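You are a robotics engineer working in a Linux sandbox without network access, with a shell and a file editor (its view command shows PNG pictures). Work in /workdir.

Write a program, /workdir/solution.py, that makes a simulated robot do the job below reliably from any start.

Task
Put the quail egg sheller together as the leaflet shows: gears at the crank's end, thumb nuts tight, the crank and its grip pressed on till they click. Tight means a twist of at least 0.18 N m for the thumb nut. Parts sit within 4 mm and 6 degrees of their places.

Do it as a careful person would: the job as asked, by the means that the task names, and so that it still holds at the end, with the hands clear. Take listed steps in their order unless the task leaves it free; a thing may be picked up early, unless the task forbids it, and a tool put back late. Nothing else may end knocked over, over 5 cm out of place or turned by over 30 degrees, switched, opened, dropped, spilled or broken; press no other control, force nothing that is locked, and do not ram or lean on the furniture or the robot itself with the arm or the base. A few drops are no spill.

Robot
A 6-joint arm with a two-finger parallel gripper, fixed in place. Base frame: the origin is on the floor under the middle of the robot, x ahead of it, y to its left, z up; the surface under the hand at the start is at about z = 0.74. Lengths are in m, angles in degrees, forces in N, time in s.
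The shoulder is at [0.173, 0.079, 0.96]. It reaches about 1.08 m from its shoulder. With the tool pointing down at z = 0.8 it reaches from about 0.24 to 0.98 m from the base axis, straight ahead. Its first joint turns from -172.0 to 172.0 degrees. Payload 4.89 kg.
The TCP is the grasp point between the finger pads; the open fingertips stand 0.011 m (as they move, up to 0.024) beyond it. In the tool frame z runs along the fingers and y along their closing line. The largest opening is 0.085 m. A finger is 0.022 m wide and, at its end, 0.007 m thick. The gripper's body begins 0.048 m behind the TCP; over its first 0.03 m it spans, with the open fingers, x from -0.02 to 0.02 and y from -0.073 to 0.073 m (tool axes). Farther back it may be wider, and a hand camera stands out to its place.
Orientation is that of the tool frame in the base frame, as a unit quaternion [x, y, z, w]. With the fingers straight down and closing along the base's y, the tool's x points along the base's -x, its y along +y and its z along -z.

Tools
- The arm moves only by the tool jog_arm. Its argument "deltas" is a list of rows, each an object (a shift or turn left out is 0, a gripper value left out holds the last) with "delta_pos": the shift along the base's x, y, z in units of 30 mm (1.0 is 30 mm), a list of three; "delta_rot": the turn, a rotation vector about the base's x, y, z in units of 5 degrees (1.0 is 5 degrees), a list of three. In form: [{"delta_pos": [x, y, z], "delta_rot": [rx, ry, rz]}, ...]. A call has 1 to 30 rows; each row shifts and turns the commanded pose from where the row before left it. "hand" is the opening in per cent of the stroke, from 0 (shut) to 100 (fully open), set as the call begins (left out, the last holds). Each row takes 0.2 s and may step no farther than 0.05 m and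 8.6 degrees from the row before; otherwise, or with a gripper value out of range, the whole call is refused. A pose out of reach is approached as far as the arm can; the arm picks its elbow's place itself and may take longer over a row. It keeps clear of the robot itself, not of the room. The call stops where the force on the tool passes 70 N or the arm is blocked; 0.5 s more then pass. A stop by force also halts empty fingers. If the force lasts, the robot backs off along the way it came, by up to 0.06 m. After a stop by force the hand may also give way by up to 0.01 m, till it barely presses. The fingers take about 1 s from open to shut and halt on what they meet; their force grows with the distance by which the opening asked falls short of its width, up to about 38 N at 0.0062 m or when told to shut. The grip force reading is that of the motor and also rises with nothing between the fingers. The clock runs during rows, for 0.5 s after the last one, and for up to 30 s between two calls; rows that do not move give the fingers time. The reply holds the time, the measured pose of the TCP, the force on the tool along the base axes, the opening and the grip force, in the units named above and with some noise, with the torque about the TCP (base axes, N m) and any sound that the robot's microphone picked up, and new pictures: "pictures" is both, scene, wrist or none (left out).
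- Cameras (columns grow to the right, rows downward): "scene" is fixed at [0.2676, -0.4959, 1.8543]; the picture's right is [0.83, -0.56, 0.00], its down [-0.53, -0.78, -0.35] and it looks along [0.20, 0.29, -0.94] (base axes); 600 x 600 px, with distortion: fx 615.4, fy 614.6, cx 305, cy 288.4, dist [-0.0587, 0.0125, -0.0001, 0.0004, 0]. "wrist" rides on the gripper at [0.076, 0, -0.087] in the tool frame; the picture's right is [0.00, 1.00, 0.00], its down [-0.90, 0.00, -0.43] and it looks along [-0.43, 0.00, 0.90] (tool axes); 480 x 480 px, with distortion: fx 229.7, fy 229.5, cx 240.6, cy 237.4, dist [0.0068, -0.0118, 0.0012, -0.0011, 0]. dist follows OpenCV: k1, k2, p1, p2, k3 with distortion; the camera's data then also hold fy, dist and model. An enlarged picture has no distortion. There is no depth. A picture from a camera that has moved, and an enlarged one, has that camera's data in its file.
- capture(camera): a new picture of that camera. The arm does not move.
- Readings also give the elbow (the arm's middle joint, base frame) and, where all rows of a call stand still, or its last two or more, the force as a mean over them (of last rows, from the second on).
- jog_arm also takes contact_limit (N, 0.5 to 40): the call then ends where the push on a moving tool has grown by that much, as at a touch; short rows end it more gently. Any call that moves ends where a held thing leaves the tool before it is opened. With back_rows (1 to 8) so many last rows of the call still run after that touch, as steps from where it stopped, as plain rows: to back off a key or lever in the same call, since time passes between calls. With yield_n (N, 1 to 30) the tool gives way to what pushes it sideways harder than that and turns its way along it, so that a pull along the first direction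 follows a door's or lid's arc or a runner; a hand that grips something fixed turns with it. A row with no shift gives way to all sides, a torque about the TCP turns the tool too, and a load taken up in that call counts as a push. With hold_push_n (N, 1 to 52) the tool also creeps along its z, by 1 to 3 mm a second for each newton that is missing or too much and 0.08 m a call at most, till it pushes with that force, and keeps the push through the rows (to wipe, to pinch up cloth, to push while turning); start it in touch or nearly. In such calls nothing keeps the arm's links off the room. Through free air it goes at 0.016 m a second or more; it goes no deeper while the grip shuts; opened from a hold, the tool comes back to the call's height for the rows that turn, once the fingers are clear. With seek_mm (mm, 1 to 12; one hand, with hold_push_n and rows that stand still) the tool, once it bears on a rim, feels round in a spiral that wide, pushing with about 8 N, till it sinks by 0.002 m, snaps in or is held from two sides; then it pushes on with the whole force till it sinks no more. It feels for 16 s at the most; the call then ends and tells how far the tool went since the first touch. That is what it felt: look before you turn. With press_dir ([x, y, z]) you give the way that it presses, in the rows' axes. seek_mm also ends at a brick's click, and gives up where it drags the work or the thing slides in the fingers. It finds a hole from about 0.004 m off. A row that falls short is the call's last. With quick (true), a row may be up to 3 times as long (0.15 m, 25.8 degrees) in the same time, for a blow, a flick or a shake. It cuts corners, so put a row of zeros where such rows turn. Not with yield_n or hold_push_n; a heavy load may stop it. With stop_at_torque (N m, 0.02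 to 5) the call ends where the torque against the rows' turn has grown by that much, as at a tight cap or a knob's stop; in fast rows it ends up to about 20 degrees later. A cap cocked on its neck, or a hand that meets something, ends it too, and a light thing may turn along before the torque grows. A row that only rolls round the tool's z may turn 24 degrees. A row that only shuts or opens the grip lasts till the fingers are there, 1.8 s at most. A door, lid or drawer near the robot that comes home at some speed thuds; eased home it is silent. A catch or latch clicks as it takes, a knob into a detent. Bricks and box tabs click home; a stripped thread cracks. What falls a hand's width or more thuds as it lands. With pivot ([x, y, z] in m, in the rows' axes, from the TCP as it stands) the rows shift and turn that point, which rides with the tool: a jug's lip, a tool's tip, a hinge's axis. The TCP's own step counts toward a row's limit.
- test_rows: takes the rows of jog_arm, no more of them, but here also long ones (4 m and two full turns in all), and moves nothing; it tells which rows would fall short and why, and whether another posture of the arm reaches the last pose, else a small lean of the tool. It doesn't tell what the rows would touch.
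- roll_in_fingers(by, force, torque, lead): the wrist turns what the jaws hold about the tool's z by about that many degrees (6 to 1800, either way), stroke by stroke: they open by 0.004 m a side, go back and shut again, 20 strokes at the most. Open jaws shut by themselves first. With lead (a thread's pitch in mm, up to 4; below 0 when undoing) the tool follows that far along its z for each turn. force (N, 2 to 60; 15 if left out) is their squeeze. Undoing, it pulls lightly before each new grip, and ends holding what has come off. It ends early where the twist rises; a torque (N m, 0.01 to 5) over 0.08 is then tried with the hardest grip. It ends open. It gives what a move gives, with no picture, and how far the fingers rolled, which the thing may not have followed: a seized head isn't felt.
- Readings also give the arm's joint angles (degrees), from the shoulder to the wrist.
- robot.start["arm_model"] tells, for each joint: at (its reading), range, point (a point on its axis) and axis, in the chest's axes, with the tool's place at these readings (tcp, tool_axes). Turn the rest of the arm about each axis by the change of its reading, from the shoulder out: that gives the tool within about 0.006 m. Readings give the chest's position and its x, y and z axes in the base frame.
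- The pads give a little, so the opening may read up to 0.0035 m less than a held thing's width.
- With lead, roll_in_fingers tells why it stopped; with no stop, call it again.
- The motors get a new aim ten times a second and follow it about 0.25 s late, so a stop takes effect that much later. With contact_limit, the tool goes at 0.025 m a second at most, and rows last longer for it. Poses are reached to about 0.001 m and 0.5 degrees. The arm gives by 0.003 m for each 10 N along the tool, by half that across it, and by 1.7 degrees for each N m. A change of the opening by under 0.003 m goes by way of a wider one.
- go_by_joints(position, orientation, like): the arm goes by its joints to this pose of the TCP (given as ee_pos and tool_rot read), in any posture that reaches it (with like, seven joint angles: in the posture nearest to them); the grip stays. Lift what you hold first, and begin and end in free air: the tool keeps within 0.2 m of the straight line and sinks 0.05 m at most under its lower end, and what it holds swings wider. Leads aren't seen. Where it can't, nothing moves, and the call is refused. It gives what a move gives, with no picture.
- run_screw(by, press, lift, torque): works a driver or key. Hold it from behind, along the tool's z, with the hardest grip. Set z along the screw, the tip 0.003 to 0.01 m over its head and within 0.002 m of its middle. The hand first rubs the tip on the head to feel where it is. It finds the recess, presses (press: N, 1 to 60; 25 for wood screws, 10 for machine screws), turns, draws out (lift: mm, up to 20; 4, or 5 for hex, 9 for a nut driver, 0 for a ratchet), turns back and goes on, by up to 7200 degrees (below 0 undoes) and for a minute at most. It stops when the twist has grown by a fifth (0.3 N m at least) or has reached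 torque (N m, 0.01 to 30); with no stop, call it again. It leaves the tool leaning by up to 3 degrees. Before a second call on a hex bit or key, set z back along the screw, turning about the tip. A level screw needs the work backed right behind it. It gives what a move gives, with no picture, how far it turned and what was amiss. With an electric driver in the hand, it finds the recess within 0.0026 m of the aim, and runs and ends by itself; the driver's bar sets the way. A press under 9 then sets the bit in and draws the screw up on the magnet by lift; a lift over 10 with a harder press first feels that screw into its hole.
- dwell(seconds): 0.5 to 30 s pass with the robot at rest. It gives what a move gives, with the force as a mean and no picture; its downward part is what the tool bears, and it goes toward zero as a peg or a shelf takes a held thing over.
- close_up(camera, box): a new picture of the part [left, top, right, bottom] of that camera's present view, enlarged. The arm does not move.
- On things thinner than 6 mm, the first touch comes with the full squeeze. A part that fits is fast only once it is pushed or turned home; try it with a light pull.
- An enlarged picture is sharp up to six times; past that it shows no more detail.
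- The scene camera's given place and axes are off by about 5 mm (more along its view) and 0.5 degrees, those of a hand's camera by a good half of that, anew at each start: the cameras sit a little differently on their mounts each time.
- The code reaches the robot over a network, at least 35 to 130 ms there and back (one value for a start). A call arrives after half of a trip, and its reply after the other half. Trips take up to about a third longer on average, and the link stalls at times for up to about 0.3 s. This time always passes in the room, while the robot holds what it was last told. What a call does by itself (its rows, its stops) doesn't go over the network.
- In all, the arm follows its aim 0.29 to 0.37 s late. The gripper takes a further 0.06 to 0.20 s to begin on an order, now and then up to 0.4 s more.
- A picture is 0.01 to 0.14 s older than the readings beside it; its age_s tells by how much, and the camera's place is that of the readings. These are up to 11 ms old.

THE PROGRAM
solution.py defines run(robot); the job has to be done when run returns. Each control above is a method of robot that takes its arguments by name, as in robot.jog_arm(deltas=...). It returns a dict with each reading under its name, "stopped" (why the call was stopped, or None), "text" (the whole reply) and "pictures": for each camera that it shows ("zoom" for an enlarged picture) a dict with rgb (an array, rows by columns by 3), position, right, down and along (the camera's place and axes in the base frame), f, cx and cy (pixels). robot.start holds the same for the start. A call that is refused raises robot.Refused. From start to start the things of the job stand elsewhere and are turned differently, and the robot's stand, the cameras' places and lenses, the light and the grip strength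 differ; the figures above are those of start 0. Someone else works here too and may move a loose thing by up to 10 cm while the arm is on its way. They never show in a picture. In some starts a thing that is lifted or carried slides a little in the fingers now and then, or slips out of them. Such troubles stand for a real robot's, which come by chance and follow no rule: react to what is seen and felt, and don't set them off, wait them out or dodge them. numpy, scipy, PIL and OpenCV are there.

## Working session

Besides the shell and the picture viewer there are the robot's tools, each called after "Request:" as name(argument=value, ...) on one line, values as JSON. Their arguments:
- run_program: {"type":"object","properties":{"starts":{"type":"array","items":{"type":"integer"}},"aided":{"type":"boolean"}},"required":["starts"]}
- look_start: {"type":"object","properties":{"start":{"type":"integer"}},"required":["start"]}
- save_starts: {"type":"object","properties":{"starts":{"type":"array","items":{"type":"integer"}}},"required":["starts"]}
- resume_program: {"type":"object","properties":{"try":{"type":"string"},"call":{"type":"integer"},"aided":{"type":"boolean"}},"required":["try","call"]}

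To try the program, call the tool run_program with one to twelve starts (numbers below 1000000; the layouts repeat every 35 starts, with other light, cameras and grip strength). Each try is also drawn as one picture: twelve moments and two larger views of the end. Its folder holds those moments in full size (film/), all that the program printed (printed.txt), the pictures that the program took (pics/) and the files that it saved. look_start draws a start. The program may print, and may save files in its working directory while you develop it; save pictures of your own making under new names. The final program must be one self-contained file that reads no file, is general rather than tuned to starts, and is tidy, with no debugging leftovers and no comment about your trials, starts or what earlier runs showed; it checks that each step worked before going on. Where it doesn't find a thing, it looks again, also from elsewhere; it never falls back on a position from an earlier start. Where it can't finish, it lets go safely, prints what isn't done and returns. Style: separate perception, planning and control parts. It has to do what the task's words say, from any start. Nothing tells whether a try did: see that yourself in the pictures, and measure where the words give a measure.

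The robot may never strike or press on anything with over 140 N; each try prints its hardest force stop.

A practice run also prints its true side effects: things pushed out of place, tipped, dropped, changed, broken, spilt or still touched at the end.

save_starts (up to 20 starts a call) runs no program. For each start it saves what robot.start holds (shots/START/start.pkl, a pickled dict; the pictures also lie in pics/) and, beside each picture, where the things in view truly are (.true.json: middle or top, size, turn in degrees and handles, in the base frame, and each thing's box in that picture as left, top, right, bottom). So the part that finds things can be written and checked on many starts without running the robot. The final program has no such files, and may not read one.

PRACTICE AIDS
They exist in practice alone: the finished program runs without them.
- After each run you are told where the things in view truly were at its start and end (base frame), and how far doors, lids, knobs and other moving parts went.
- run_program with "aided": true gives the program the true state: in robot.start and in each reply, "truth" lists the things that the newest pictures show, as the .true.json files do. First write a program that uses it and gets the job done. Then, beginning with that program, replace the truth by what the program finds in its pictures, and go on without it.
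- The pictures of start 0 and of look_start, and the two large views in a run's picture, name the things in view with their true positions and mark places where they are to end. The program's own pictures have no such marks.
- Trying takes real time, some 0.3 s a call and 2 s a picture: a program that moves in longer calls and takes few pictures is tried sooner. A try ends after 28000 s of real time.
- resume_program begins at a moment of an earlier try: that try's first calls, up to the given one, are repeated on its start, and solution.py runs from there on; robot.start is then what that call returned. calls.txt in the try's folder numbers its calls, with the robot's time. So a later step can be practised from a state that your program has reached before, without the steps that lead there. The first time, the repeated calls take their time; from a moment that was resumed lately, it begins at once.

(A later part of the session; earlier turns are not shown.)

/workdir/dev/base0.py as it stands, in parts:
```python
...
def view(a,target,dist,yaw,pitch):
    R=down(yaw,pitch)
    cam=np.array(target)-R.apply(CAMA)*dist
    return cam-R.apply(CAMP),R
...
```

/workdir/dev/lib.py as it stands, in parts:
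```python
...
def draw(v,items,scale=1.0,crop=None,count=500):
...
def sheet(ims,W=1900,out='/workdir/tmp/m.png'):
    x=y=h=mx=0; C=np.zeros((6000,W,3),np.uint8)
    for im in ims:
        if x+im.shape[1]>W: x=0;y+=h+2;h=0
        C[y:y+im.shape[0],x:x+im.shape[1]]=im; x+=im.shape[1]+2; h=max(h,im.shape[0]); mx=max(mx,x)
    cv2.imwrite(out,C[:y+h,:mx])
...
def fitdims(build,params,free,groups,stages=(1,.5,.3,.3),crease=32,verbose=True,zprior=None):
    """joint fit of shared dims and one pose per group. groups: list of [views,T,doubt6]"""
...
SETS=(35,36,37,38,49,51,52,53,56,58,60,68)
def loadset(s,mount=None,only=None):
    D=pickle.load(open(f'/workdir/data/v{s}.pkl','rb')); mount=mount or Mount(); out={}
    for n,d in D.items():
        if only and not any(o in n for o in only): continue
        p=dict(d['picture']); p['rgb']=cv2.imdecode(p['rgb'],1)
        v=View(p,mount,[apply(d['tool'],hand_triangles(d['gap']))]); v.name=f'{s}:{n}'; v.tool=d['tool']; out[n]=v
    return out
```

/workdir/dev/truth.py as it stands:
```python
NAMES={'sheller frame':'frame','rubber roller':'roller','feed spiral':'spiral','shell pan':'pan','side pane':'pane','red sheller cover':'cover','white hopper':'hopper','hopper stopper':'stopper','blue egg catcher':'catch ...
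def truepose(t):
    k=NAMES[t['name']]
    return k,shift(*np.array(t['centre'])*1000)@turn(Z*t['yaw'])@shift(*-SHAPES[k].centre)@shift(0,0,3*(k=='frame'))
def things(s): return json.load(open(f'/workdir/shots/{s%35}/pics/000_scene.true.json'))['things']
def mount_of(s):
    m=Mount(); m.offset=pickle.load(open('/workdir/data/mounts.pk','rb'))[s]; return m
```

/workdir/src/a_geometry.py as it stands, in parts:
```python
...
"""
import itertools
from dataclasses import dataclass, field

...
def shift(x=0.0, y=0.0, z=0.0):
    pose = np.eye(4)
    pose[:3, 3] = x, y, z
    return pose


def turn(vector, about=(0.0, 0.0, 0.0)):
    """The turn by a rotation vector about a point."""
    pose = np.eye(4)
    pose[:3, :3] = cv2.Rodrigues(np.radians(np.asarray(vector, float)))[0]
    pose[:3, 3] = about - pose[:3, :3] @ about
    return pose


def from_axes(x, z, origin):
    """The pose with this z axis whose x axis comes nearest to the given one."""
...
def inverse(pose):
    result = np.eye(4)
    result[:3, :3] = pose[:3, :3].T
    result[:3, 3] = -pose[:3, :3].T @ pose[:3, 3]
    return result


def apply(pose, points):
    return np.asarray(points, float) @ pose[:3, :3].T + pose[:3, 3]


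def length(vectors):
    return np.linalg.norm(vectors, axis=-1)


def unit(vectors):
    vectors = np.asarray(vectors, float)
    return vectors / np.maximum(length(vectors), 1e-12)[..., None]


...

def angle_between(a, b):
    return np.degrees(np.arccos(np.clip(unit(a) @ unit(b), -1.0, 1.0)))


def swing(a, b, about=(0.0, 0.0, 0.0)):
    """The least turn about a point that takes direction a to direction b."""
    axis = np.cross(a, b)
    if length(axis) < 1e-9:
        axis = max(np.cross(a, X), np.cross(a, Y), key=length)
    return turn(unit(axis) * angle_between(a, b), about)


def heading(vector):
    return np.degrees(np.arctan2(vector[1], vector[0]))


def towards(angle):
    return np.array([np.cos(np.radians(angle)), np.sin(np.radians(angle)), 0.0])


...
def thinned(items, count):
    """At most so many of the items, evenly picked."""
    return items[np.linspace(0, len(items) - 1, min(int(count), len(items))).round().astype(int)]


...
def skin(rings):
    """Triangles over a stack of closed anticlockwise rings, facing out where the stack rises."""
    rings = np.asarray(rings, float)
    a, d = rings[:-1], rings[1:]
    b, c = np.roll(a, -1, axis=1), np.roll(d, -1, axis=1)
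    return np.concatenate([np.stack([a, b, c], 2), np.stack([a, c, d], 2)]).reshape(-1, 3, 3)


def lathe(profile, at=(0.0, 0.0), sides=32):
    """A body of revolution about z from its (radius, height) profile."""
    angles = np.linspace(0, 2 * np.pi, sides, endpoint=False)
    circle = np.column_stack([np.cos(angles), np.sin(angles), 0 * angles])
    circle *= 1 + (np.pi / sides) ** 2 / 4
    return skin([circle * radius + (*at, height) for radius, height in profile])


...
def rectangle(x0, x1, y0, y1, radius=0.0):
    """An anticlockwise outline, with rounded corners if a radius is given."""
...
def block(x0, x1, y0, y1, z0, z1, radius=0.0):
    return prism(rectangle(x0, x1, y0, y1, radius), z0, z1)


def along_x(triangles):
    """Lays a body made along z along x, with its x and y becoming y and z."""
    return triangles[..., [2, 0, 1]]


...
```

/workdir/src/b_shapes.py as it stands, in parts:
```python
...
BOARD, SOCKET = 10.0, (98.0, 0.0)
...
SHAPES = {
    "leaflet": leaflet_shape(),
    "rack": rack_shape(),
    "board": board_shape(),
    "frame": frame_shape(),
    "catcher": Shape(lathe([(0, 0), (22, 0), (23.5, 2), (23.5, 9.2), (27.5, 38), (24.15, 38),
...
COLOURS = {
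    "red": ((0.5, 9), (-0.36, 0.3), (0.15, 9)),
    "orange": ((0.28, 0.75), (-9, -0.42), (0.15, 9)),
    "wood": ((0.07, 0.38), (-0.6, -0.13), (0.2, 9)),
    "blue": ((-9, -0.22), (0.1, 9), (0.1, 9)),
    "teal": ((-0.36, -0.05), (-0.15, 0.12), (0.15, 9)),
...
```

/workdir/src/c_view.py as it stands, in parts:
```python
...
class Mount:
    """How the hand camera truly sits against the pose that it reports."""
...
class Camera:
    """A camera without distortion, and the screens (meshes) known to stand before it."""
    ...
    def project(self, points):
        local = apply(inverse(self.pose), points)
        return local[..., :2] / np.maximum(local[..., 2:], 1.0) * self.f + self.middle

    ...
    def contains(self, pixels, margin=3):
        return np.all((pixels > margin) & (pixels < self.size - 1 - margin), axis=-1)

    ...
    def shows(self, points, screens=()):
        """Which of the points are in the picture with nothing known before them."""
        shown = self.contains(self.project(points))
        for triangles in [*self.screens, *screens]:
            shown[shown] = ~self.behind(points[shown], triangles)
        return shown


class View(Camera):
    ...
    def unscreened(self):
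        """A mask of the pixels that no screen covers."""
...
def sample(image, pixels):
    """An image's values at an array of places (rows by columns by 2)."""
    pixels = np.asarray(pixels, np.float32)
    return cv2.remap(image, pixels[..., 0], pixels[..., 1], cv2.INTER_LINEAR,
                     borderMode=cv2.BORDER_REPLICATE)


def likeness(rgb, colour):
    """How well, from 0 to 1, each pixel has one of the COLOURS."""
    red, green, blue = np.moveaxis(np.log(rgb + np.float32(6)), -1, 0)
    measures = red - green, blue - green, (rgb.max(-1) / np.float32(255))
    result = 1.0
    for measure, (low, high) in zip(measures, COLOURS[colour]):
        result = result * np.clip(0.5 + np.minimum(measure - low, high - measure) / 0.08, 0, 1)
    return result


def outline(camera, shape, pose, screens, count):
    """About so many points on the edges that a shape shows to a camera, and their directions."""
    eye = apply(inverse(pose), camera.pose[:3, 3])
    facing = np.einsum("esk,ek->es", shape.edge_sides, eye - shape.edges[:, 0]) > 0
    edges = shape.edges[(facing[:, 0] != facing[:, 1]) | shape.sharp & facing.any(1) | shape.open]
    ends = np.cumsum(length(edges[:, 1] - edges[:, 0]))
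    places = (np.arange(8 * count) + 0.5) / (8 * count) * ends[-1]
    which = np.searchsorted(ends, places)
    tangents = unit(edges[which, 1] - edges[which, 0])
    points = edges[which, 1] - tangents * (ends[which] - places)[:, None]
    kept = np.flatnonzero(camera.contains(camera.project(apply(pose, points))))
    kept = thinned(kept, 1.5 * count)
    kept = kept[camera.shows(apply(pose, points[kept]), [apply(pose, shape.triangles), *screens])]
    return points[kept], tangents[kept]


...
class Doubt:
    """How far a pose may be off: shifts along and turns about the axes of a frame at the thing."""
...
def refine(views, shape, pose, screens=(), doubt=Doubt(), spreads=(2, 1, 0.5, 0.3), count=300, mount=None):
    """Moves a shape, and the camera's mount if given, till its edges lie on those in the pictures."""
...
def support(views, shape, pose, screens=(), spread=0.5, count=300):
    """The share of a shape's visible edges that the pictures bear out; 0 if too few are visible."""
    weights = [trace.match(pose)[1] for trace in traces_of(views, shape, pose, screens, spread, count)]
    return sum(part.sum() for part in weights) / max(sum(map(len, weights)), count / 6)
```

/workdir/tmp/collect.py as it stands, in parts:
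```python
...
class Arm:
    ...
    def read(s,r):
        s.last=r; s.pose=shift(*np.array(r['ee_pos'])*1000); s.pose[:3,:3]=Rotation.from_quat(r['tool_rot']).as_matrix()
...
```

View /workdir/tmp/m.png

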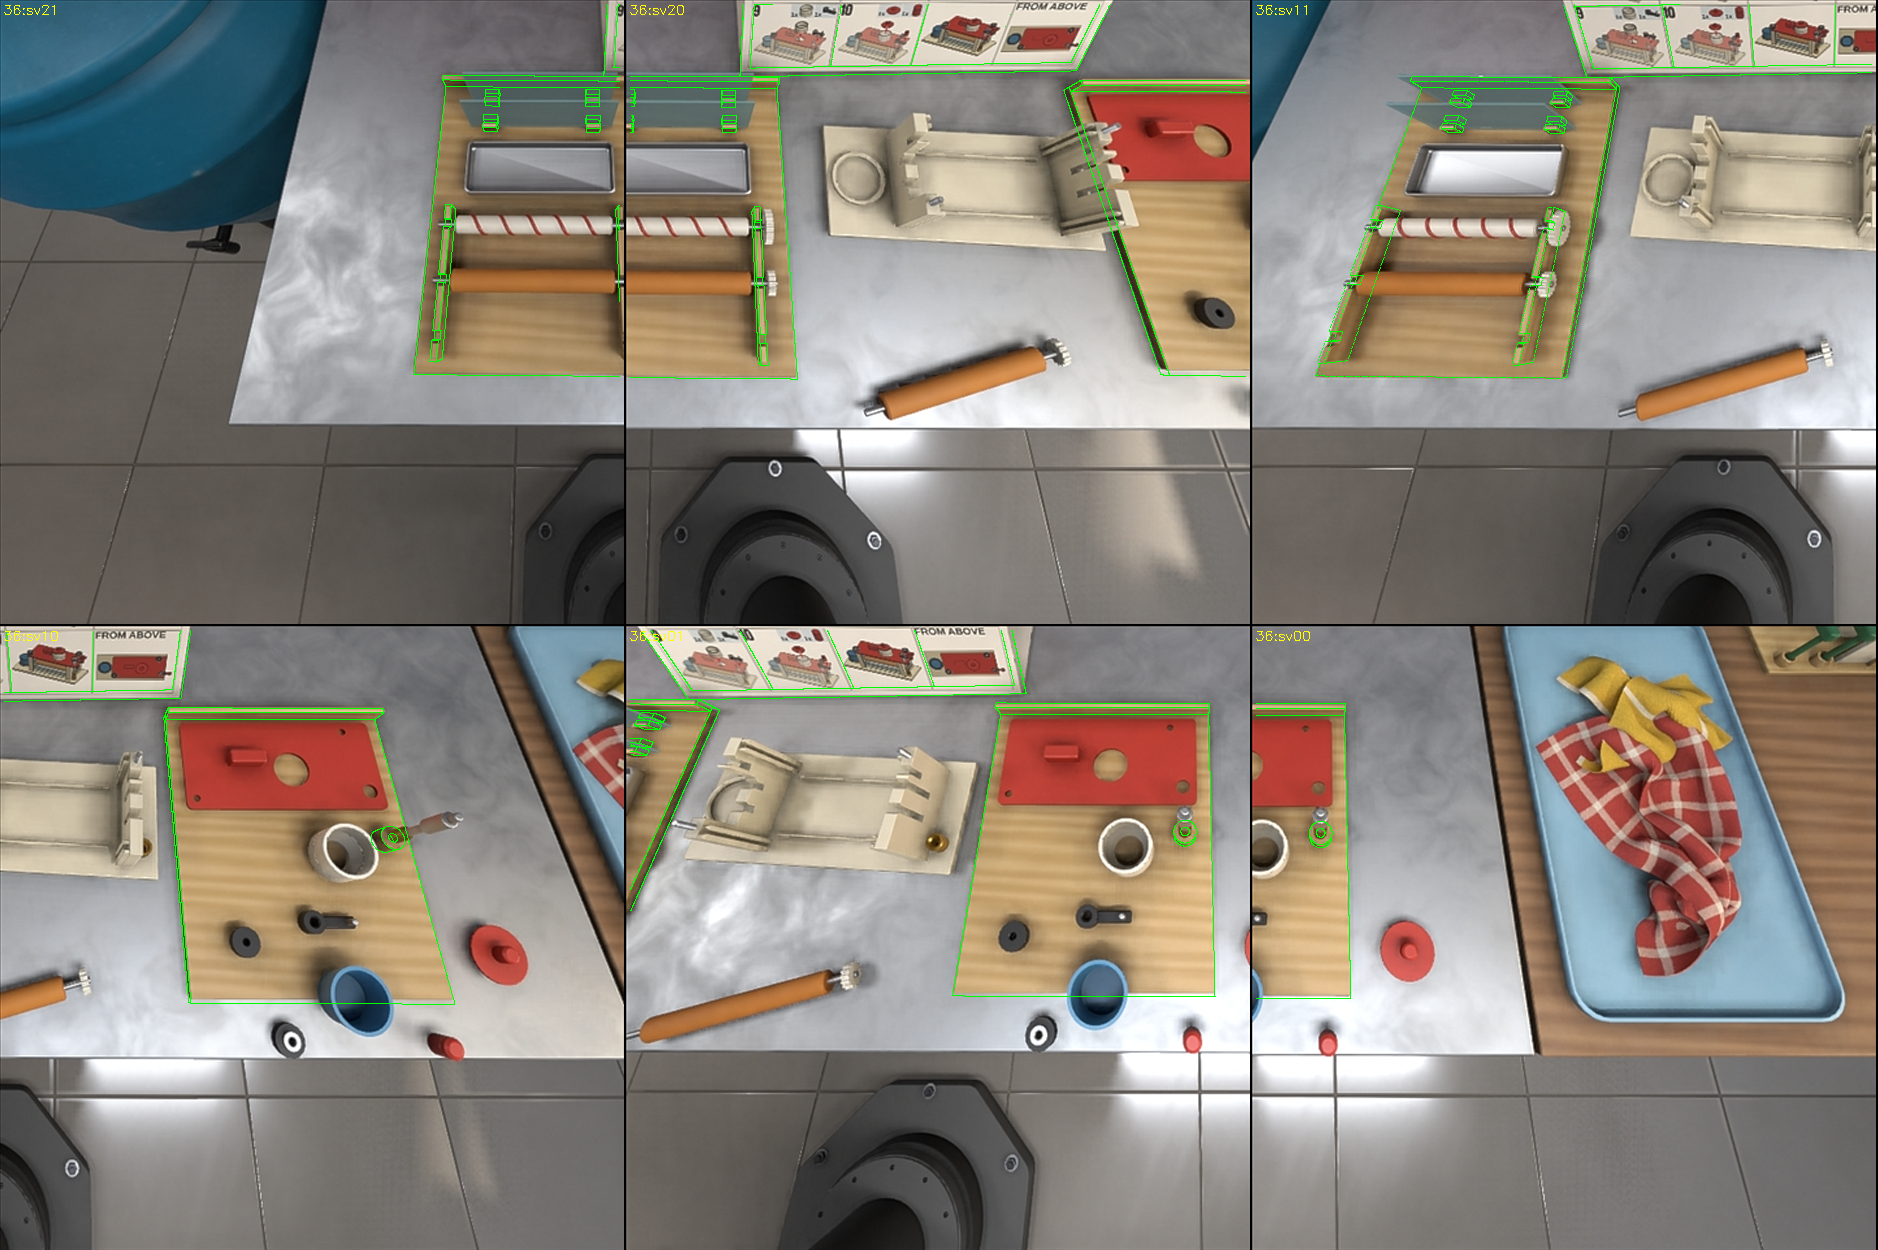

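```bash
cd /workdir && cat > src/b_tkinds.py <<'E'


@dataclass(eq=False)
class Kind:
    """A sort of thing: how it looks, how it can lie and which turns leave it the same."""
    name: str
    paint: dict                 # the least share of it that shows in each colour
    ups: tuple = (Z,)           # its own directions that can point up at rest, the usual one first
    axis: np.ndarray = None     # it is round about this axis
    flips: tuple = ()           # half a turn about each of these leaves it the same
    count: int = 1
    holder: str = None          # the thing that can hold it upright
    holds: tuple = ()           # and its poses there

    @property
    def shape(self):
        return SHAPES[self.name]

    @property
    def long(self):
        return self.shape.radius > 50

    def likes(self, step=360):
        """The turns that leave it the same, in such steps where it is round."""
        if self.axis is not None:
            return [turn(self.axis * angle) for angle in range(0, 360, step)]
        return [np.eye(4)] + [turn(flip * 180, self.shape.centre) for flip in self.flips]

    def nearest_like(self, pose, other):
        """Of the poses that look the same as this one, the one least turned from the other."""
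        if self.axis is None:
            return min((pose @ like for like in self.likes()), key=lambda like: turned(like, other))
        like = swing(other[:3, :3] @ self.axis, pose[:3, :3] @ self.axis) @ other
        like[:3, 3] = pose[:3, 3]
        return like

    def apart(self, pose, other):
        """How far, and by what angle, two poses of it are apart."""
        centre = self.shape.centre
        return length(apply(pose, centre) - apply(other, centre)), turned(self.nearest_like(pose, other), other)


KINDS = {kind.name: kind for kind in [
    Kind("frame", {"pale": 0.5}),
    Kind("leaflet", {"pale": 0.4}),
    Kind("rack", {"wood": 0.4}),
    Kind("board", {"wood": 0.4}),
    Kind("cover", {"red": 0.8}, (Z, unit([-0.15, 0, -1]))),
    Kind("pane", {"teal": 0.3}, (Y,), flips=(X, Y, Z), count=2,
         holder="rack", holds=(shift(5, 87, BOARD), shift(5, 119, BOARD))),
    Kind("roller", {"orange": 0.7}, axis=X, count=2),
    Kind("spiral", {"pale": 0.5, "red": 0.05}, axis=X),
    Kind("pan", {"grey": 0.6}, (Z, -Z), flips=(Z,)),
    Kind("catcher", {"blue": 0.8}, (Z, unit([1, 0, 0.11]), -Z), axis=Z),
    Kind("stopper", {"red": 0.8}, (Z, unit([-0.61, 0, -0.79]), -Z), axis=Z),
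    Kind("hopper", {"pale": 0.5}, (Z, X, -Z), axis=Z),
    Kind("shaft", {"grey": 0.2}, (X,), axis=Z, holder="board", holds=(shift(*SOCKET, BOARD),)),
    Kind("crank", {"dark": 0.7}, (Z, unit([0.12, 1, 0]), unit([0.12, -1, 0]), unit([0.2, 0, -1]))),
    Kind("nut", {"dark": 0.6}, (Z, X, -Z), axis=Z, count=2),
    Kind("grip", {"red": 0.8}, (Z, X, -Z), axis=Z),
]}


@dataclass(eq=False)
class Thing:
    kind: Kind
    pose: np.ndarray
    quality: float = 0.0        # how well the pictures bore it out when it was last seen

    @property
    def centre(self):
        return apply(self.pose, self.kind.shape.centre)

    @property
    def points(self):
        return apply(self.pose, self.kind.shape.points)

    @property
    def triangles(self):
        return apply(self.pose, self.kind.shape.triangles)
E
python - <<'E'
g=open('/workdir/src/a_geometry.py').read()
g=g.replace('''def angle_between(a, b):''','''def turned(pose, other):
    """The angle of the turn from one pose to another."""
    return np.degrees(np.arccos(np.clip(((pose[:3, :3] * other[:3, :3]).sum() - 1) / 2, -1.0, 1.0)))


def angle_between(a, b):''')
g=g.replace("import itertools\n","import functools\nimport itertools\n")
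open('/workdir/src/a_geometry.py','w').write(g)
E
cat > src/d_search.py <<'E'


# ==================================================================================================
# Perception: searching the table for a kind of thing
# ==================================================================================================

EDGE_WAYS = 12
OVERHEAD = Camera(from_axes(X, -Z, 3000 * Z), 1.0, (50, 50), (100, 100), Mount(), ())


@functools.lru_cache(maxsize=None)
def stances(kind, ups, tilts):
    """Ways for a kind to lie on level 0, each with marks on its edges and skin as seen from above."""
    found, shape = {}, kind.shape
    for up, tilt, way in itertools.product(kind.ups[:ups], tilts, (90, 270) if kind.long else (0, 90, 180, 270)):
        pose = turn(towards(way) * tilt) @ swing(up, Z)
        pose = shift(*-apply(pose, shape.centre)[:2], -apply(pose, shape.corners)[:, 2].min()) @ pose
        key = tuple(pose[2, :3].round(2)) if kind.axis is None else round(angle_between(pose[2, :3], kind.axis) / 3)
        if key not in found:
            points, tangents = outline(OVERHEAD, shape, pose, (), 300)
            marks = np.column_stack([apply(pose, points), tangents @ pose[:3, :3].T])
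            marks = thinned(marks[np.abs(marks[:, 5]) < 0.9], 30 + shape.radius / 2)
            found[key] = pose, marks[:, :3], heading(marks[:, 3:].T), apply(pose, shape.points[:30])
    return list(found.values())


class Chart:
    """The colours and edges of some views, laid over a grid on the table at any height above it."""

    def __init__(self, views, low, high, table, cell, reach):
        self.table, self.cell, self.rise = table, cell, 5.0 if cell > 2 else 2.5
        self.rim = int(reach / cell) + 2
        self.corner = np.asarray(low, float) - self.rim * cell
        self.inner = ((np.asarray(high) - low) / cell).astype(int) + 1
        self.size = tuple(self.inner + 2 * self.rim)
        self.flats = [self._flatten(view) for view in views]
        self.layer = functools.lru_cache(maxsize=int(2e7 / np.prod(self.size)))(self._layer)

    def _flatten(self, view):
        """A view's channels as they would lie on the table, the grid's corner there, and the eye."""
        eye, fine = view.pose[:3, 3], self.cell / 2
        box = np.array([self.corner, self.corner + np.array(self.size) * self.cell])
        box = np.clip(np.r_[box, box + (box - eye[:2]) * 0.4], eye[:2] - 650, eye[:2] + 650)
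        corner, size = box.min(0), (np.ptp(box, axis=0) / fine).astype(int) + 2
        lens = np.array([[view.f, 0, view.middle[0]], [0, view.f, view.middle[1]], [0, 0, 1]])
        grid = np.array([[fine, 0, corner[0]], [0, fine, corner[1]], [0, 0, self.table], [0, 0, 1]])
        blur = max(0.4 * fine * view.f / (eye[2] - self.table), 0.5)
        rgb, seen = (cv2.warpPerspective(image, lens @ inverse(view.pose)[:3] @ grid, tuple(size),
                                         flags=cv2.INTER_LINEAR | cv2.WARP_INVERSE_MAP)
                     for image in (cv2.GaussianBlur(view.rgb, (0, 0), blur), view.unscreened()))
        seen = cv2.erode(seen, np.ones((7, 7), np.uint8))

        def pooled(image):
            return cv2.GaussianBlur(image * seen, (0, 0), 1.2)[::2, ::2]

        tones = np.sqrt(rgb + np.float32(12)) * 22
        dx, dy = (cv2.Scharr(tones, -1, *order, scale=1 / 32) for order in ((1, 0), (0, 1)))
        xx, yy, xy = (pooled((a * b) @ np.ones(3, np.float32)) for a, b in ((dx, dx), (dy, dy), (dx, dy)))
        channels = {"seen": pooled(seen), "cos": (xx - yy) / (xx + yy + 60), "sin": 2 * xy / (xx + yy + 60)}
        channels.update({colour: pooled(image) for colour, image in likeness(rgb, COLOURS).items()})
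        return {name: (100 * image).astype(np.int16) for name, image in channels.items()}, corner, eye

    def _layer(self, channel, level):
        """A channel in per cent: a colour's name, or the number of the way that an edge runs."""
        if not isinstance(channel, str):
            across = 2 * np.pi * channel / EDGE_WAYS + np.pi
            return cv2.addWeighted(self.layer("cos", level), np.cos(across),
                                   self.layer("sin", level), np.sin(across), 0)
        total = 0
        for channels, corner, eye in self.flats:
            grow = 1 / max(1 - level * self.rise / (eye[2] - self.table), 0.05)
            start = (eye[:2] + (self.corner - eye[:2]) * grow - corner) / self.cell
            total += cv2.warpAffine(channels[channel], np.column_stack([grow * np.eye(2), start]), self.size,
                                    flags=cv2.INTER_LINEAR | cv2.WARP_INVERSE_MAP)
        return total if channel == "seen" else cv2.divide(total, self.layer("seen", level) + 30, scale=100)

    def _mean(self, channels, points):
        """For each place of the grid, the mean of these channels at these points round it."""
        total = np.zeros(self.inner[::-1], np.int16)
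        cells = np.round(points / (self.cell, self.cell, self.rise)).astype(int) + (self.rim, self.rim, 0)
        columns, rows = self.inner.tolist()
        for channel, (x, y, level) in zip(channels, cells.tolist()):
            total += self.layer(channel, level)[y:y + rows, x:x + columns]
        return total * np.float32(0.01 / len(points))

    def guesses(self, kind, ups, tilts, heights):
        """Poses at which the chart looks like a thing of this kind, the likeliest first."""
        found = []
        for height, (pose, edges, ways, skin_marks) in itertools.product(heights, stances(kind, ups, tilts)):
            spins = kind.axis is None or abs(pose[2, :3] @ kind.axis) < 0.999
            for yaw in np.arange(0, 360 if spins else 1, np.clip(130 * self.cell / kind.shape.radius, 3, 20)):
                place = shift(z=height) @ turn(Z * yaw)
                channels = np.round((ways + yaw) / 180 * EDGE_WAYS).astype(int) % EDGE_WAYS
                score = self._mean(channels.tolist(), apply(place, edges)) + 0.1
                for colour, share in kind.paint.items():
                    score *= np.clip(self._mean(itertools.repeat(colour), apply(place, skin_marks)) / share, 0.2, 1)
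                for _ in range(2 if spins else 8):
                    _, best, _, cell = cv2.minMaxLoc(score)
                    found.append((best, shift(*self.corner + np.add(cell, self.rim) * self.cell, self.table)
                                  @ place @ pose))
                    cv2.circle(score, cell, int(15 / self.cell), 0, -1)
        return [pose for _, pose in sorted(found, key=lambda guess: -guess[0])]


def quality(views, kind, pose, screens=()):
    """How well, from 0 to 1, the edges and colours in the views bear out a thing at a pose."""
    points = apply(pose, kind.shape.points[:150])
    colours = [sample(view.rgb, view.project(points)[None])[0, view.shows(points, screens)] for view in views]
    colours = np.concatenate(colours)
    if len(colours) < 15:
        return 0.0
    painted = min(min(shares.mean() / kind.paint[colour], 1.0)
                  for colour, shares in likeness(colours, kind.paint).items())
    return support(views, kind.shape, pose, screens) * (0.3 + 0.7 * painted)


def screens_near(thing, things):
    return [other.triangles for other in things if other is not thing
            and length(other.centre - thing.centre) < other.kind.shape.radius + thing.kind.shape.radius + 40]


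class Occupied:
    """The room that the known things take up."""

    def __init__(self, things):
        self.tree = cKDTree(np.concatenate([np.zeros((1, 3))] + [thing.points for thing in things]))

    def clashes(self, kind, pose):
        points = apply(pose, kind.shape.points[:200])
        upper = points[points[:, 2] >= np.median(points[:, 2])]
        return np.isfinite(self.tree.query(upper, distance_upper_bound=3.0)[0]).mean() > 0.45


def confirm(views, kind, guesses, known, table, tries):
    """Fits the first few unlike guesses to the views, and gives them as things, the best first."""
    occupied = Occupied([thing for thing in known if thing.kind.name not in ("rack", "board")])
    tried, things = [], []
    for pose in guesses[:300]:
        if len(tried) == tries:
            break
        if any(np.less(kind.apart(pose, other), (10, 20)).all() for other in tried) or occupied.clashes(kind, pose):
            continue
        tried.append(pose)
        thing = Thing(kind, pose)
        screens = screens_near(thing, known)
        showing = [view for view in views if view.contains(view.project(thing.points[:20])).mean() > 0.3]
        thing.pose = refine(showing, kind.shape, pose, screens, Doubt((8, 8, 4), (8, 8, 8)), (2.5, 1.2, 0.5), 150)
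        sunk = max(table - 2 - thing.points[:, 2].min(), 0)
        if showing and not occupied.clashes(kind, thing.pose):
            thing.quality = quality(showing, kind, thing.pose, screens) * max(1 - sunk / 20, 0)
            things.append(thing)
    return sorted(things, key=lambda thing: -thing.quality)
E
python - <<'E'
s=open('/workdir/src/c_view.py').read()
a=s.index('def likeness'); b=s.index('def outline')
s=s[:a]+'''def likeness(rgb, colours):
    """How well, from 0 to 1, each pixel has each of these COLOURS."""
    red, green, blue = np.moveaxis(rgb, -1, 0).astype(np.float32, order="C") + 6
    measures = np.log(red / green), np.log(blue / green), np.maximum(np.maximum(red, green), blue) / 261
    inside = {colour: np.min([np.minimum(measure - low, high - measure)
                              for measure, (low, high) in zip(measures, COLOURS[colour])], axis=0)
              for colour in colours}
    return {colour: np.clip(0.5 + depth / 0.08, 0, 1) for colour, depth in inside.items()}


'''+s[b:]
open('/workdir/src/c_view.py','w').write(s)
E
cat > tmp/sv.py <<'E'
import os; os.environ['OPENBLAS_NUM_THREADS']='1'
exec(open('dev/lib.py').read()); exec(open('dev/truth.py').read()); cv2.setNumThreads(1)
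for s in map(int,sys.argv[1:]):
    V=list(loadset(s,mount_of(s),only=['sv']).values()); th=things(s); t0=time.time()
    ch=Chart(V,(280,-820),(920,420),740,3,200); known=[]; line=f'{s} chart {time.time()-t0:.1f} '
    for kind in KINDS.values():
        t=time.time()
        G=[h.pose@p for h in known if h.kind.name==kind.holder for p in kind.holds]
        big=kind.shape.radius>140
        if kind.name=='leaflet': ch2=Chart(V,(700,-400),(1100,200),740,3,260); G=ch2.guesses(kind,1,(0,),(0,))
        if not G: G=ch.guesses(kind,3 if kind.name in('nut','grip') else 1,(0,) if kind.long else (0,18),(0,) if big else (0,10,20) if kind.name=='roller' else (-2.5,5,15) if kind.name=='spiral' else (0,10))
        t1=time.time(); C=confirm(V,kind,G,known,740,3+2*kind.count); got=[]; rest=[]
        for c in C:
            if any(length(c.centre-g.centre)<20 for g in got): continue
            (got if len(got)<kind.count else rest).append(c)
        known+=got; line+=f'| {kind.name} '
        for g in got:
            d=[length(np.array(x['centre'])*1000-g.centre) for x in th if NAMES[x['name']]==kind.name]
            line+=f'{g.quality:.2f}'+((f'[!{min(d):.0f}] ' if min(d)>4 else ' ') if d else f'{g.pose[:3,3].round().astype(int)}{heading(g.pose[:3,0]):.0f} ')
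        line+=f'({rest[0].quality if rest else 0:.2f}) '
        if len(sys.argv)==2: line+=f'{t1-t:.1f}+{time.time()-t1:.1f}s '
    print(line,f'total {time.time()-t0:.0f}s',flush=True)
E
/usr/bin/time -f %MkB python tmp/sv.py 36
```

```text
bash: /usr/bin/time: No such file or directory
```

```bash
cd /workdir && echo "import resource; print(resource.getrusage(0).ru_maxrss//1000,'MB')" >> tmp/sv.py; python tmp/sv.py 36
```

```text
36 chart 1.0 | frame 0.53 (0.29) 1.0+0.5s | leaflet 0.30[ 771 -337  736]86 (0.25) 5.8+0.3s | rack 0.42[611 185 739]-90 (0.24) 0.4+0.2s | board 0.50[ 595 -426  740]90 (0.00) 0.3+0.3s | cover 0.62 (0.29) 0.4+0.3s | pane 0.72 0.62 (0.00) 0.0+0.1s | roller 0.60 0.50 (0.00) 0.7+0.4s | spiral 0.66 (0.09) 1.2+0.3s | pan 0.69 (0.00) 0.4+0.3s | catcher 0.71 (0.00) 0.5+0.2s | stopper 0.73 (0.19) 0.4+0.2s | hopper 0.79 (0.23) 0.7+0.2s | shaft 0.14[!199] (0.00) 0.0+0.1s | crank 0.66 (0.00) 0.7+0.2s | nut 0.71 (0.00) 0.4+0.4s | grip 0.55[!112] (0.27) 0.6+0.2s  total 18s
251 MB
```

```bash
cd /workdir && cat > tmp/t.py <<'E'
exec(open('dev/lib.py').read()); exec(open('dev/truth.py').read())
ims=[]
for s in (36,):
    A=loadset(s,mount_of(s)); V=[v for n,v in A.items() if 'sv' in n]; th=things(s)
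    P={}
    P['rack']=truepose([t for t in th if t['name']=='side pane'][0])[1]@shift(-5,-87,-10)
    P['board']=truepose([t for t in th if t['name']=='worm shaft'][0])[1]@shift(-98,0,-10)
    ims+=[draw(v,[(SHAPES[k],T) for k,T in P.items()],scale=1.3,count=1200) for n,v in A.items() if any(k in n for k in ('cover','shaft1','0pane','spiral1'))]
sheet(ims)
E
python tmp/t.py
```

```text
(no output)
```

View /workdir/tmp/m.png

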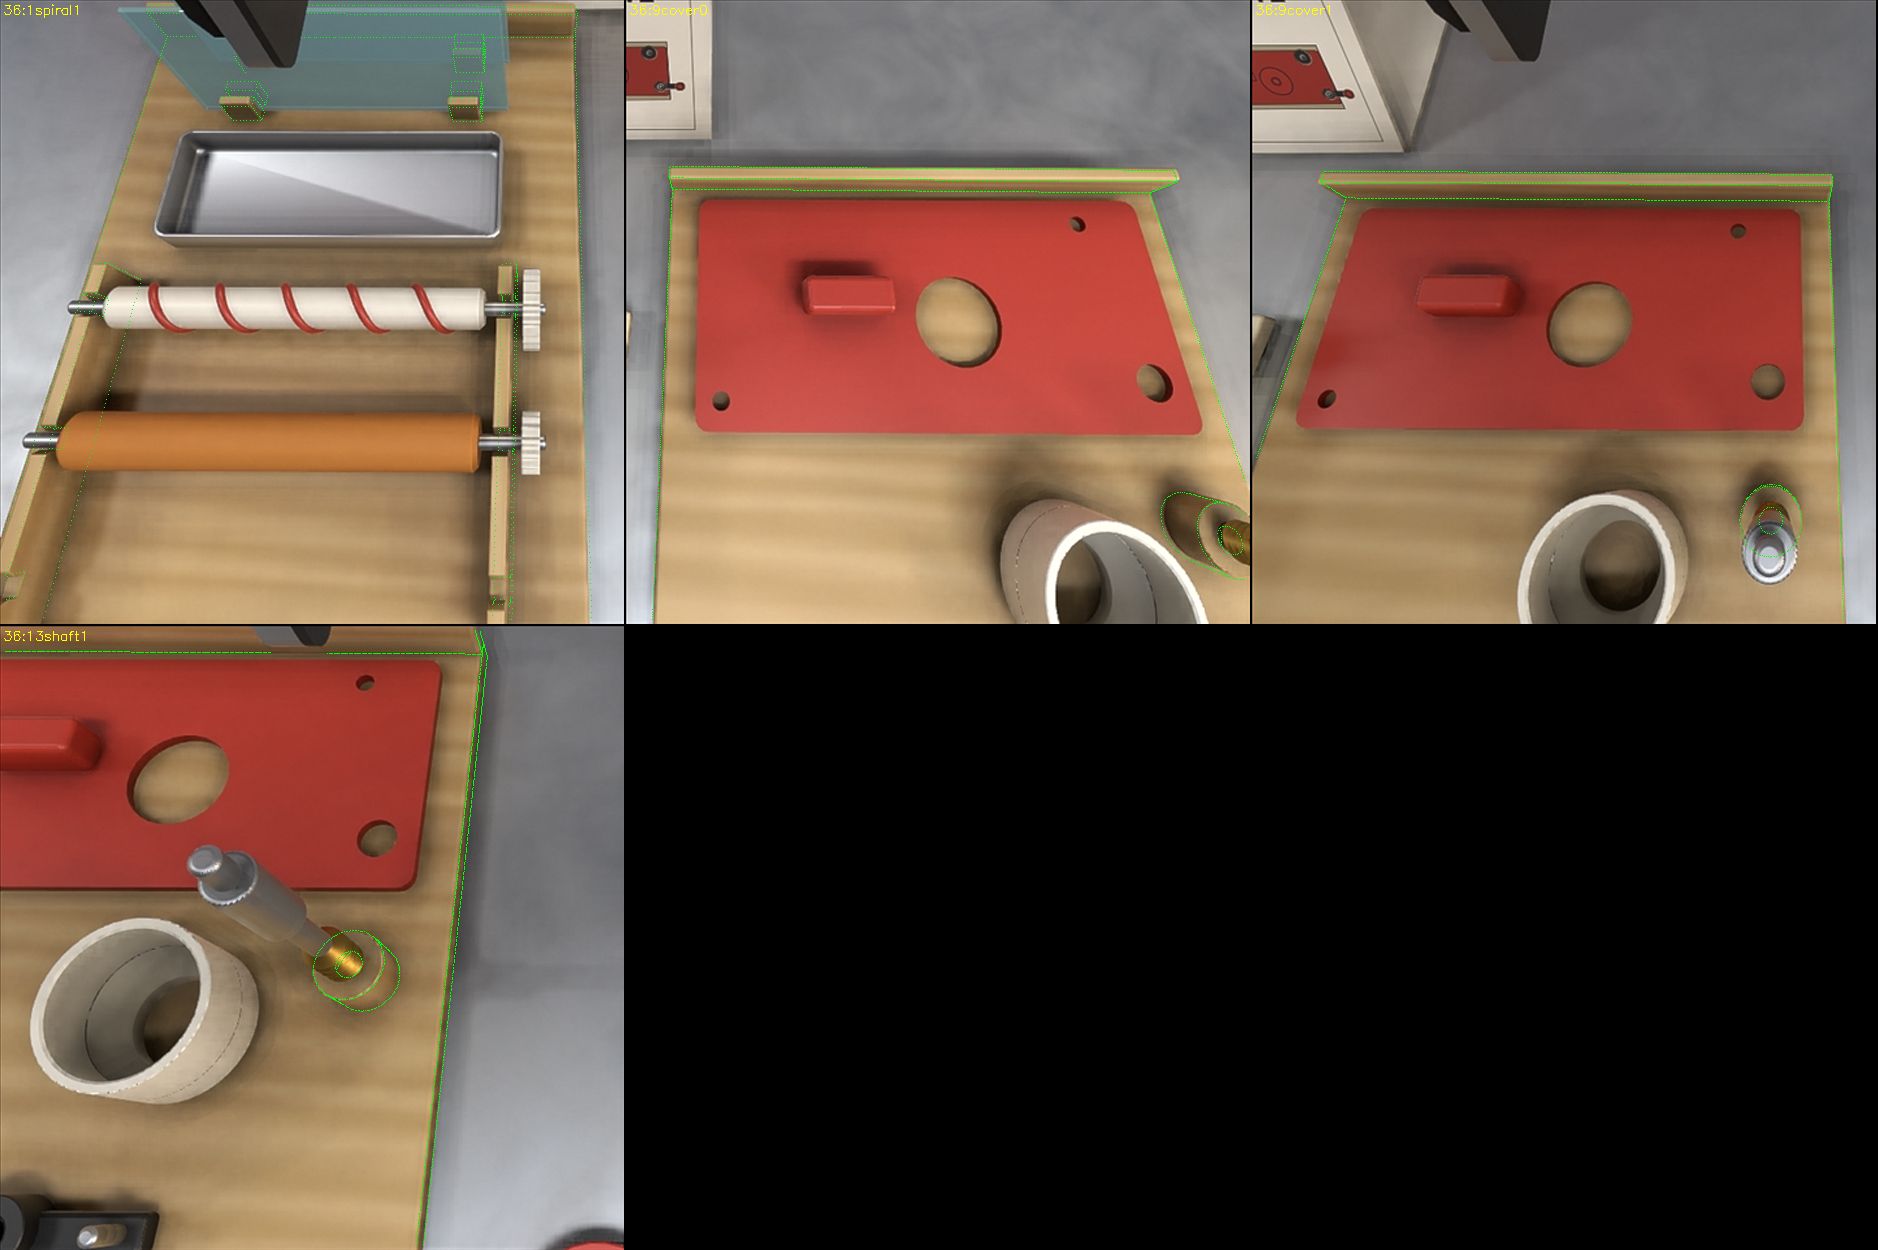

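```bash
cd /workdir && cat > tmp/dims.py <<'E'
import os; os.environ['OPENBLAS_NUM_THREADS']='1'
exec(open('dev/lib.py').read()); exec(open('dev/truth.py').read()); cv2.setNumThreads(1)
def groups(k,sets=SETS,zs=.1,tl=.05):
    G=[]
    for s in sets:
        A=loadset(s,mount_of(s),only=[k])
        for t in things(s):
            if NAMES[t['name']]!=k or t['tilt']!=0: continue
            T=truepose(t)[1]; c=np.array(t['centre'])*1000
            if k in('roller','spiral'):
                if abs(c[2]-771)>1: continue
                T[2,3]=771
            else: T[2,3]=round(T[2,3]/10)*10
            names=sorted({n[:-1] for n in A},key=lambda n:length(A[n+'0'].tool[:2,3]+A[n+'1'].tool[:2,3]-2*c[:2]-(60,0)))
            V=[v for n,v in A.items() if n[:-1]==names[0]]
            G.append([V,T,(2,2,zs,tl,tl,1)])
    return G
def run(k,build,fixed=(),G=None,**p):
    G=G or groups(k); T0=[g[1].copy() for g in G]; print(k,len(G),end=' ')
    fitdims(build,p,[q for q in p if q not in fixed],G); D=np.array([(inverse(a)@g[1])[:3,3] for a,g in zip(T0,G)]); print('    off',D.mean(0),D.std(0),flush=True)
if sys.argv[1]=='a':
    run('nut',lambda R,h,h0,r,rb,hb:[lathe([(0,1),(3,1),(4.1,0),(7.75,0),(7.75,h0),(R,h0),(R,h),(r,h),(rb,hb),(0,hb)])],R=13.7,h=17,h0=5.1,r=4.1,rb=3,hb=16)
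    run('grip',lambda R,h,h0,r:[lathe([(0,0),(R,0),(R,h0),(r,h),(0,h)])],R=8.95,h=27,h0=23.8,r=6.1)
    run('catcher',lambda R,h,ri,rb,hb,R0,h0:[lathe([(0,0),(22,0),(R0,2),(R0,h0),(R,h),(ri,h),(rb,hb),(0,hb)],sides=40)],R=27.5,h=38,ri=24.15,rb=20.4,hb=5,R0=23.5,h0=9.2)
    run('hopper',lambda R,h,ri,rb,hb,h0,hm:[lathe([(rb,0),(18,0),(19.4,2),(19.4,h0),(R,h0),(R,h),(ri,h),(ri,hm),(rb,hb),(rb,0)],sides=40)],fixed=['hm'],R=27,h=41.8,ri=23.4,rb=16.2,hb=7.3,h0=7.3,hm=20)
    run('stopper',lambda R,h0,h1,r,h2,r2,h:[lathe([(0,0),(20,0),(22.5,3),(22.5,h0),(R,h0),(R,h1),(r,h1),(r,h2),(r2,h),(0,h)],sides=40)],R=26.85,h0=7.5,h1=10,r=7.9,h2=23.9,r2=6.1,h=26.1)
    run('crank',lambda R,h,rc,rb,hb,L,w,t,arm,hp:[lathe([(0,0),(R,0),(R,h),(rc,h),(rb,hb),(0,hb)]),block(8.5,L,-w,w,.3,t,2),lathe([(3,t),(3,hp-1),(2,hp),(0,hp)],(arm,0),16)],R=10.8,h=16,rc=5.85,rb=4.2,hb=14.2,L=43.8,w=5.6,t=8.5,arm=36,hp=25)
    run('shaft',lambda R,h1,h,r,h0:[lathe([(0,20),(4,20),(7.05,24.4),(7.05,41.4),(4,46.4),(4,h0-4),(R,h0),(R,h1),(r,h1),(r,h-1),(r-1,h),(0,h)],sides=24)],R=7.05,h1=108,h=120,r=4,h0=75.9)
else:
    run('cover',lambda x0,x1,w,t,a,b,hw,hh,mr,mx,my,sr,sx,sy,br,bx,by:[block(x0,x1,-w,w,0,t,6.5),block(a,b,-hw,hw,t,hh,2.5),*[lathe([(r,t),(r,t-.01)],at) for r,at in ((mr,(mx,my)),(sr,(sx,sy)),(sr,(-sx,-sy)),(br,(bx,by)))]],x0=-102,x1=122,w=52.1,t=5,a=-51.8,b=-12.4,hw=6.8,hh=24.8,mr=20,mx=22,my=-6,sr=3.6,sx=90.55,sy=40.1,br=7.55,bx=106.1,by=-31.7)
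    def rol(R,L,G,g0,g1,e0,e1):
        body=[(3,L),(R-1.8,L),(R,L-1.8)]
        return [along_x(lathe([(0,e0),(3,e0),*[(r,-x) for r,x in body],*body[::-1],(3,g0),(G,g0),(G,g1),(3,g1),(3,e1),(0,e1)],sides=24))]
    run('roller',rol,R=11,L=81.6,G=None,g0=98.3,g1=105.3,e0=-100,e1=108) if 0 else None
    run('roller',lambda Ge,**k:rol(G=Ge,**k),R=11,L=81.6,Ge=11.6,g0=98.3,g1=105.3,e0=-100,e1=108)
    run('spiral',lambda Ge,**k:rol(G=Ge,**k),R=9,L=81.6,Ge=17.2,g0=98.3,g1=105.3,e0=-100,e1=108)
    run('pane',lambda L,t,h:[block(-L,L,-t,t,.2,h)],L=82.9,t=1.4,h=80)
    def pan(L,w,h,t):
        return [skin([np.column_stack([rectangle(-L+i,L-i,-w+i,w-i,6.5-i),np.full(24,z)]) for i,z in ((0,1),(0,h),(t,h),(t,1.5))]),block(-L+t,L-t,-w+t,w-t,0,1.5,5.2)]
    run('pan',pan,L=82,w=29,h=17.5,t=1.3)
E
(python tmp/dims.py a > tmp/a.txt 2>&1 &) ; python tmp/dims.py b; sleep 5; cat tmp/a.txt
```

```text
cover 12 support 0.72 {'x0': -102.07, 'x1': 121.98, 'w': 52.06, 't': 5.55, 'a': -51.22, 'b': -12.78, 'hw': 7.74, 'hh': 24.69, 'mr': 20.01, 'mx': 21.95, 'my': -6.0, 'sr': 3.66, 'sx': 90.55, 'sy': 40.04, 'br': 7.59, 'bx': 105.98, 'by': -31.88}
    off [-0.14  0.22  0.02] [0.41 0.41 0.23]
roller 20 support 0.61 {'R': 10.84, 'L': 81.55, 'Ge': 11.19, 'g0': 98.31, 'g1': 105.63, 'e0': -99.82, 'e1': 105.45}
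    off [0.08 0.26 0.23] [0.42 0.45 0.14]
spiral 10 support 0.61 {'R': 8.96, 'L': 81.65, 'Ge': 17.23, 'g0': 98.32, 'g1': 105.62, 'e0': -99.95, 'e1': 105.5}
    off [0.17 0.44 0.12] [0.67 0.43 0.14]
pane 24 support 0.67 {'L': 83.28, 't': 1.33, 'h': 79.59}
    off [-0.13  0.42 -0.02] [0.51 0.46 0.23]
pan 12 support 0.67 {'L': 80.63, 'w': 27.99, 'h': 17.45, 't': 0.03}
    off [0.03 0.09 0.27] [0.67 0.8  0.23]
nut 18 support 0.7 {'R': 13.69, 'h': 17.86, 'h0': 5.68, 'r': 4.1, 'rb': 3.31, 'hb': 16.85}
    off [-0.23  0.06 -0.  ] [0.54 0.55 0.23]
grip 11 support 0.72 {'R': 8.9, 'h': 27.35, 'h0': 24.32, 'r': 5.57}
    off [0.21 0.07 0.26] [0.53 0.63 0.28]
catcher 8 support 0.74 {'R': 27.47, 'h': 38.86, 'ri': 24.1, 'rb': 20.59, 'hb': 4.64, 'R0': 23.29, 'h0': 8.66}
    off [-0.22  0.32 -0.  ] [0.54 0.38 0.29]
hopper 9 support 0.7 {'R': 26.95, 'h': 41.82, 'ri': 23.47, 'rb': 16.03, 'hb': 7.08, 'h0': 7.25}
    off [-0.06 -0.41  0.24] [0.6  0.57 0.1 ]
```

```bash
cd /workdir && sleep 20; tail -6 tmp/a.txt; cat > tmp/t.py <<'E'
exec(open('dev/lib.py').read()); exec(open('dev/truth.py').read())
ims=[]
for s in (36,37,58):
    A=loadset(s,mount_of(s),only=['pan0','pan1']); V=list(A.values())
    T=truepose([t for t in things(s) if t['name']=='shell pan'][0])[1]
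    ims+=[draw(v,[(SHAPES['pan'],T)],crop=930,count=150)[260:670] for v in V]
sheet(ims)
E
python tmp/t.py
```

```text
stopper 11 support 0.6 {'R': 26.9, 'h0': 10.02, 'h1': 10.4, 'r': 7.81, 'h2': 25.31, 'r2': 5.6, 'h': 27.04}
    off [ 0.22 -0.02  0.  ] [0.51 0.59 0.27]
crank 11 support 0.64 {'R': 10.82, 'h': 16.38, 'rc': 5.83, 'rb': 4.31, 'hb': 14.84, 'L': 43.67, 'w': 5.61, 't': 8.94, 'arm': 35.83, 'hp': 25.53}
    off [0.06 0.39 0.11] [0.67 0.48 0.25]
shaft 12 support 0.65 {'R': 7.08, 'h1': 108.26, 'h': 120.98, 'r': 3.89, 'h0': 76.27}
    off [-0.52  0.46  0.11] [0.42 0.41 0.32]
```

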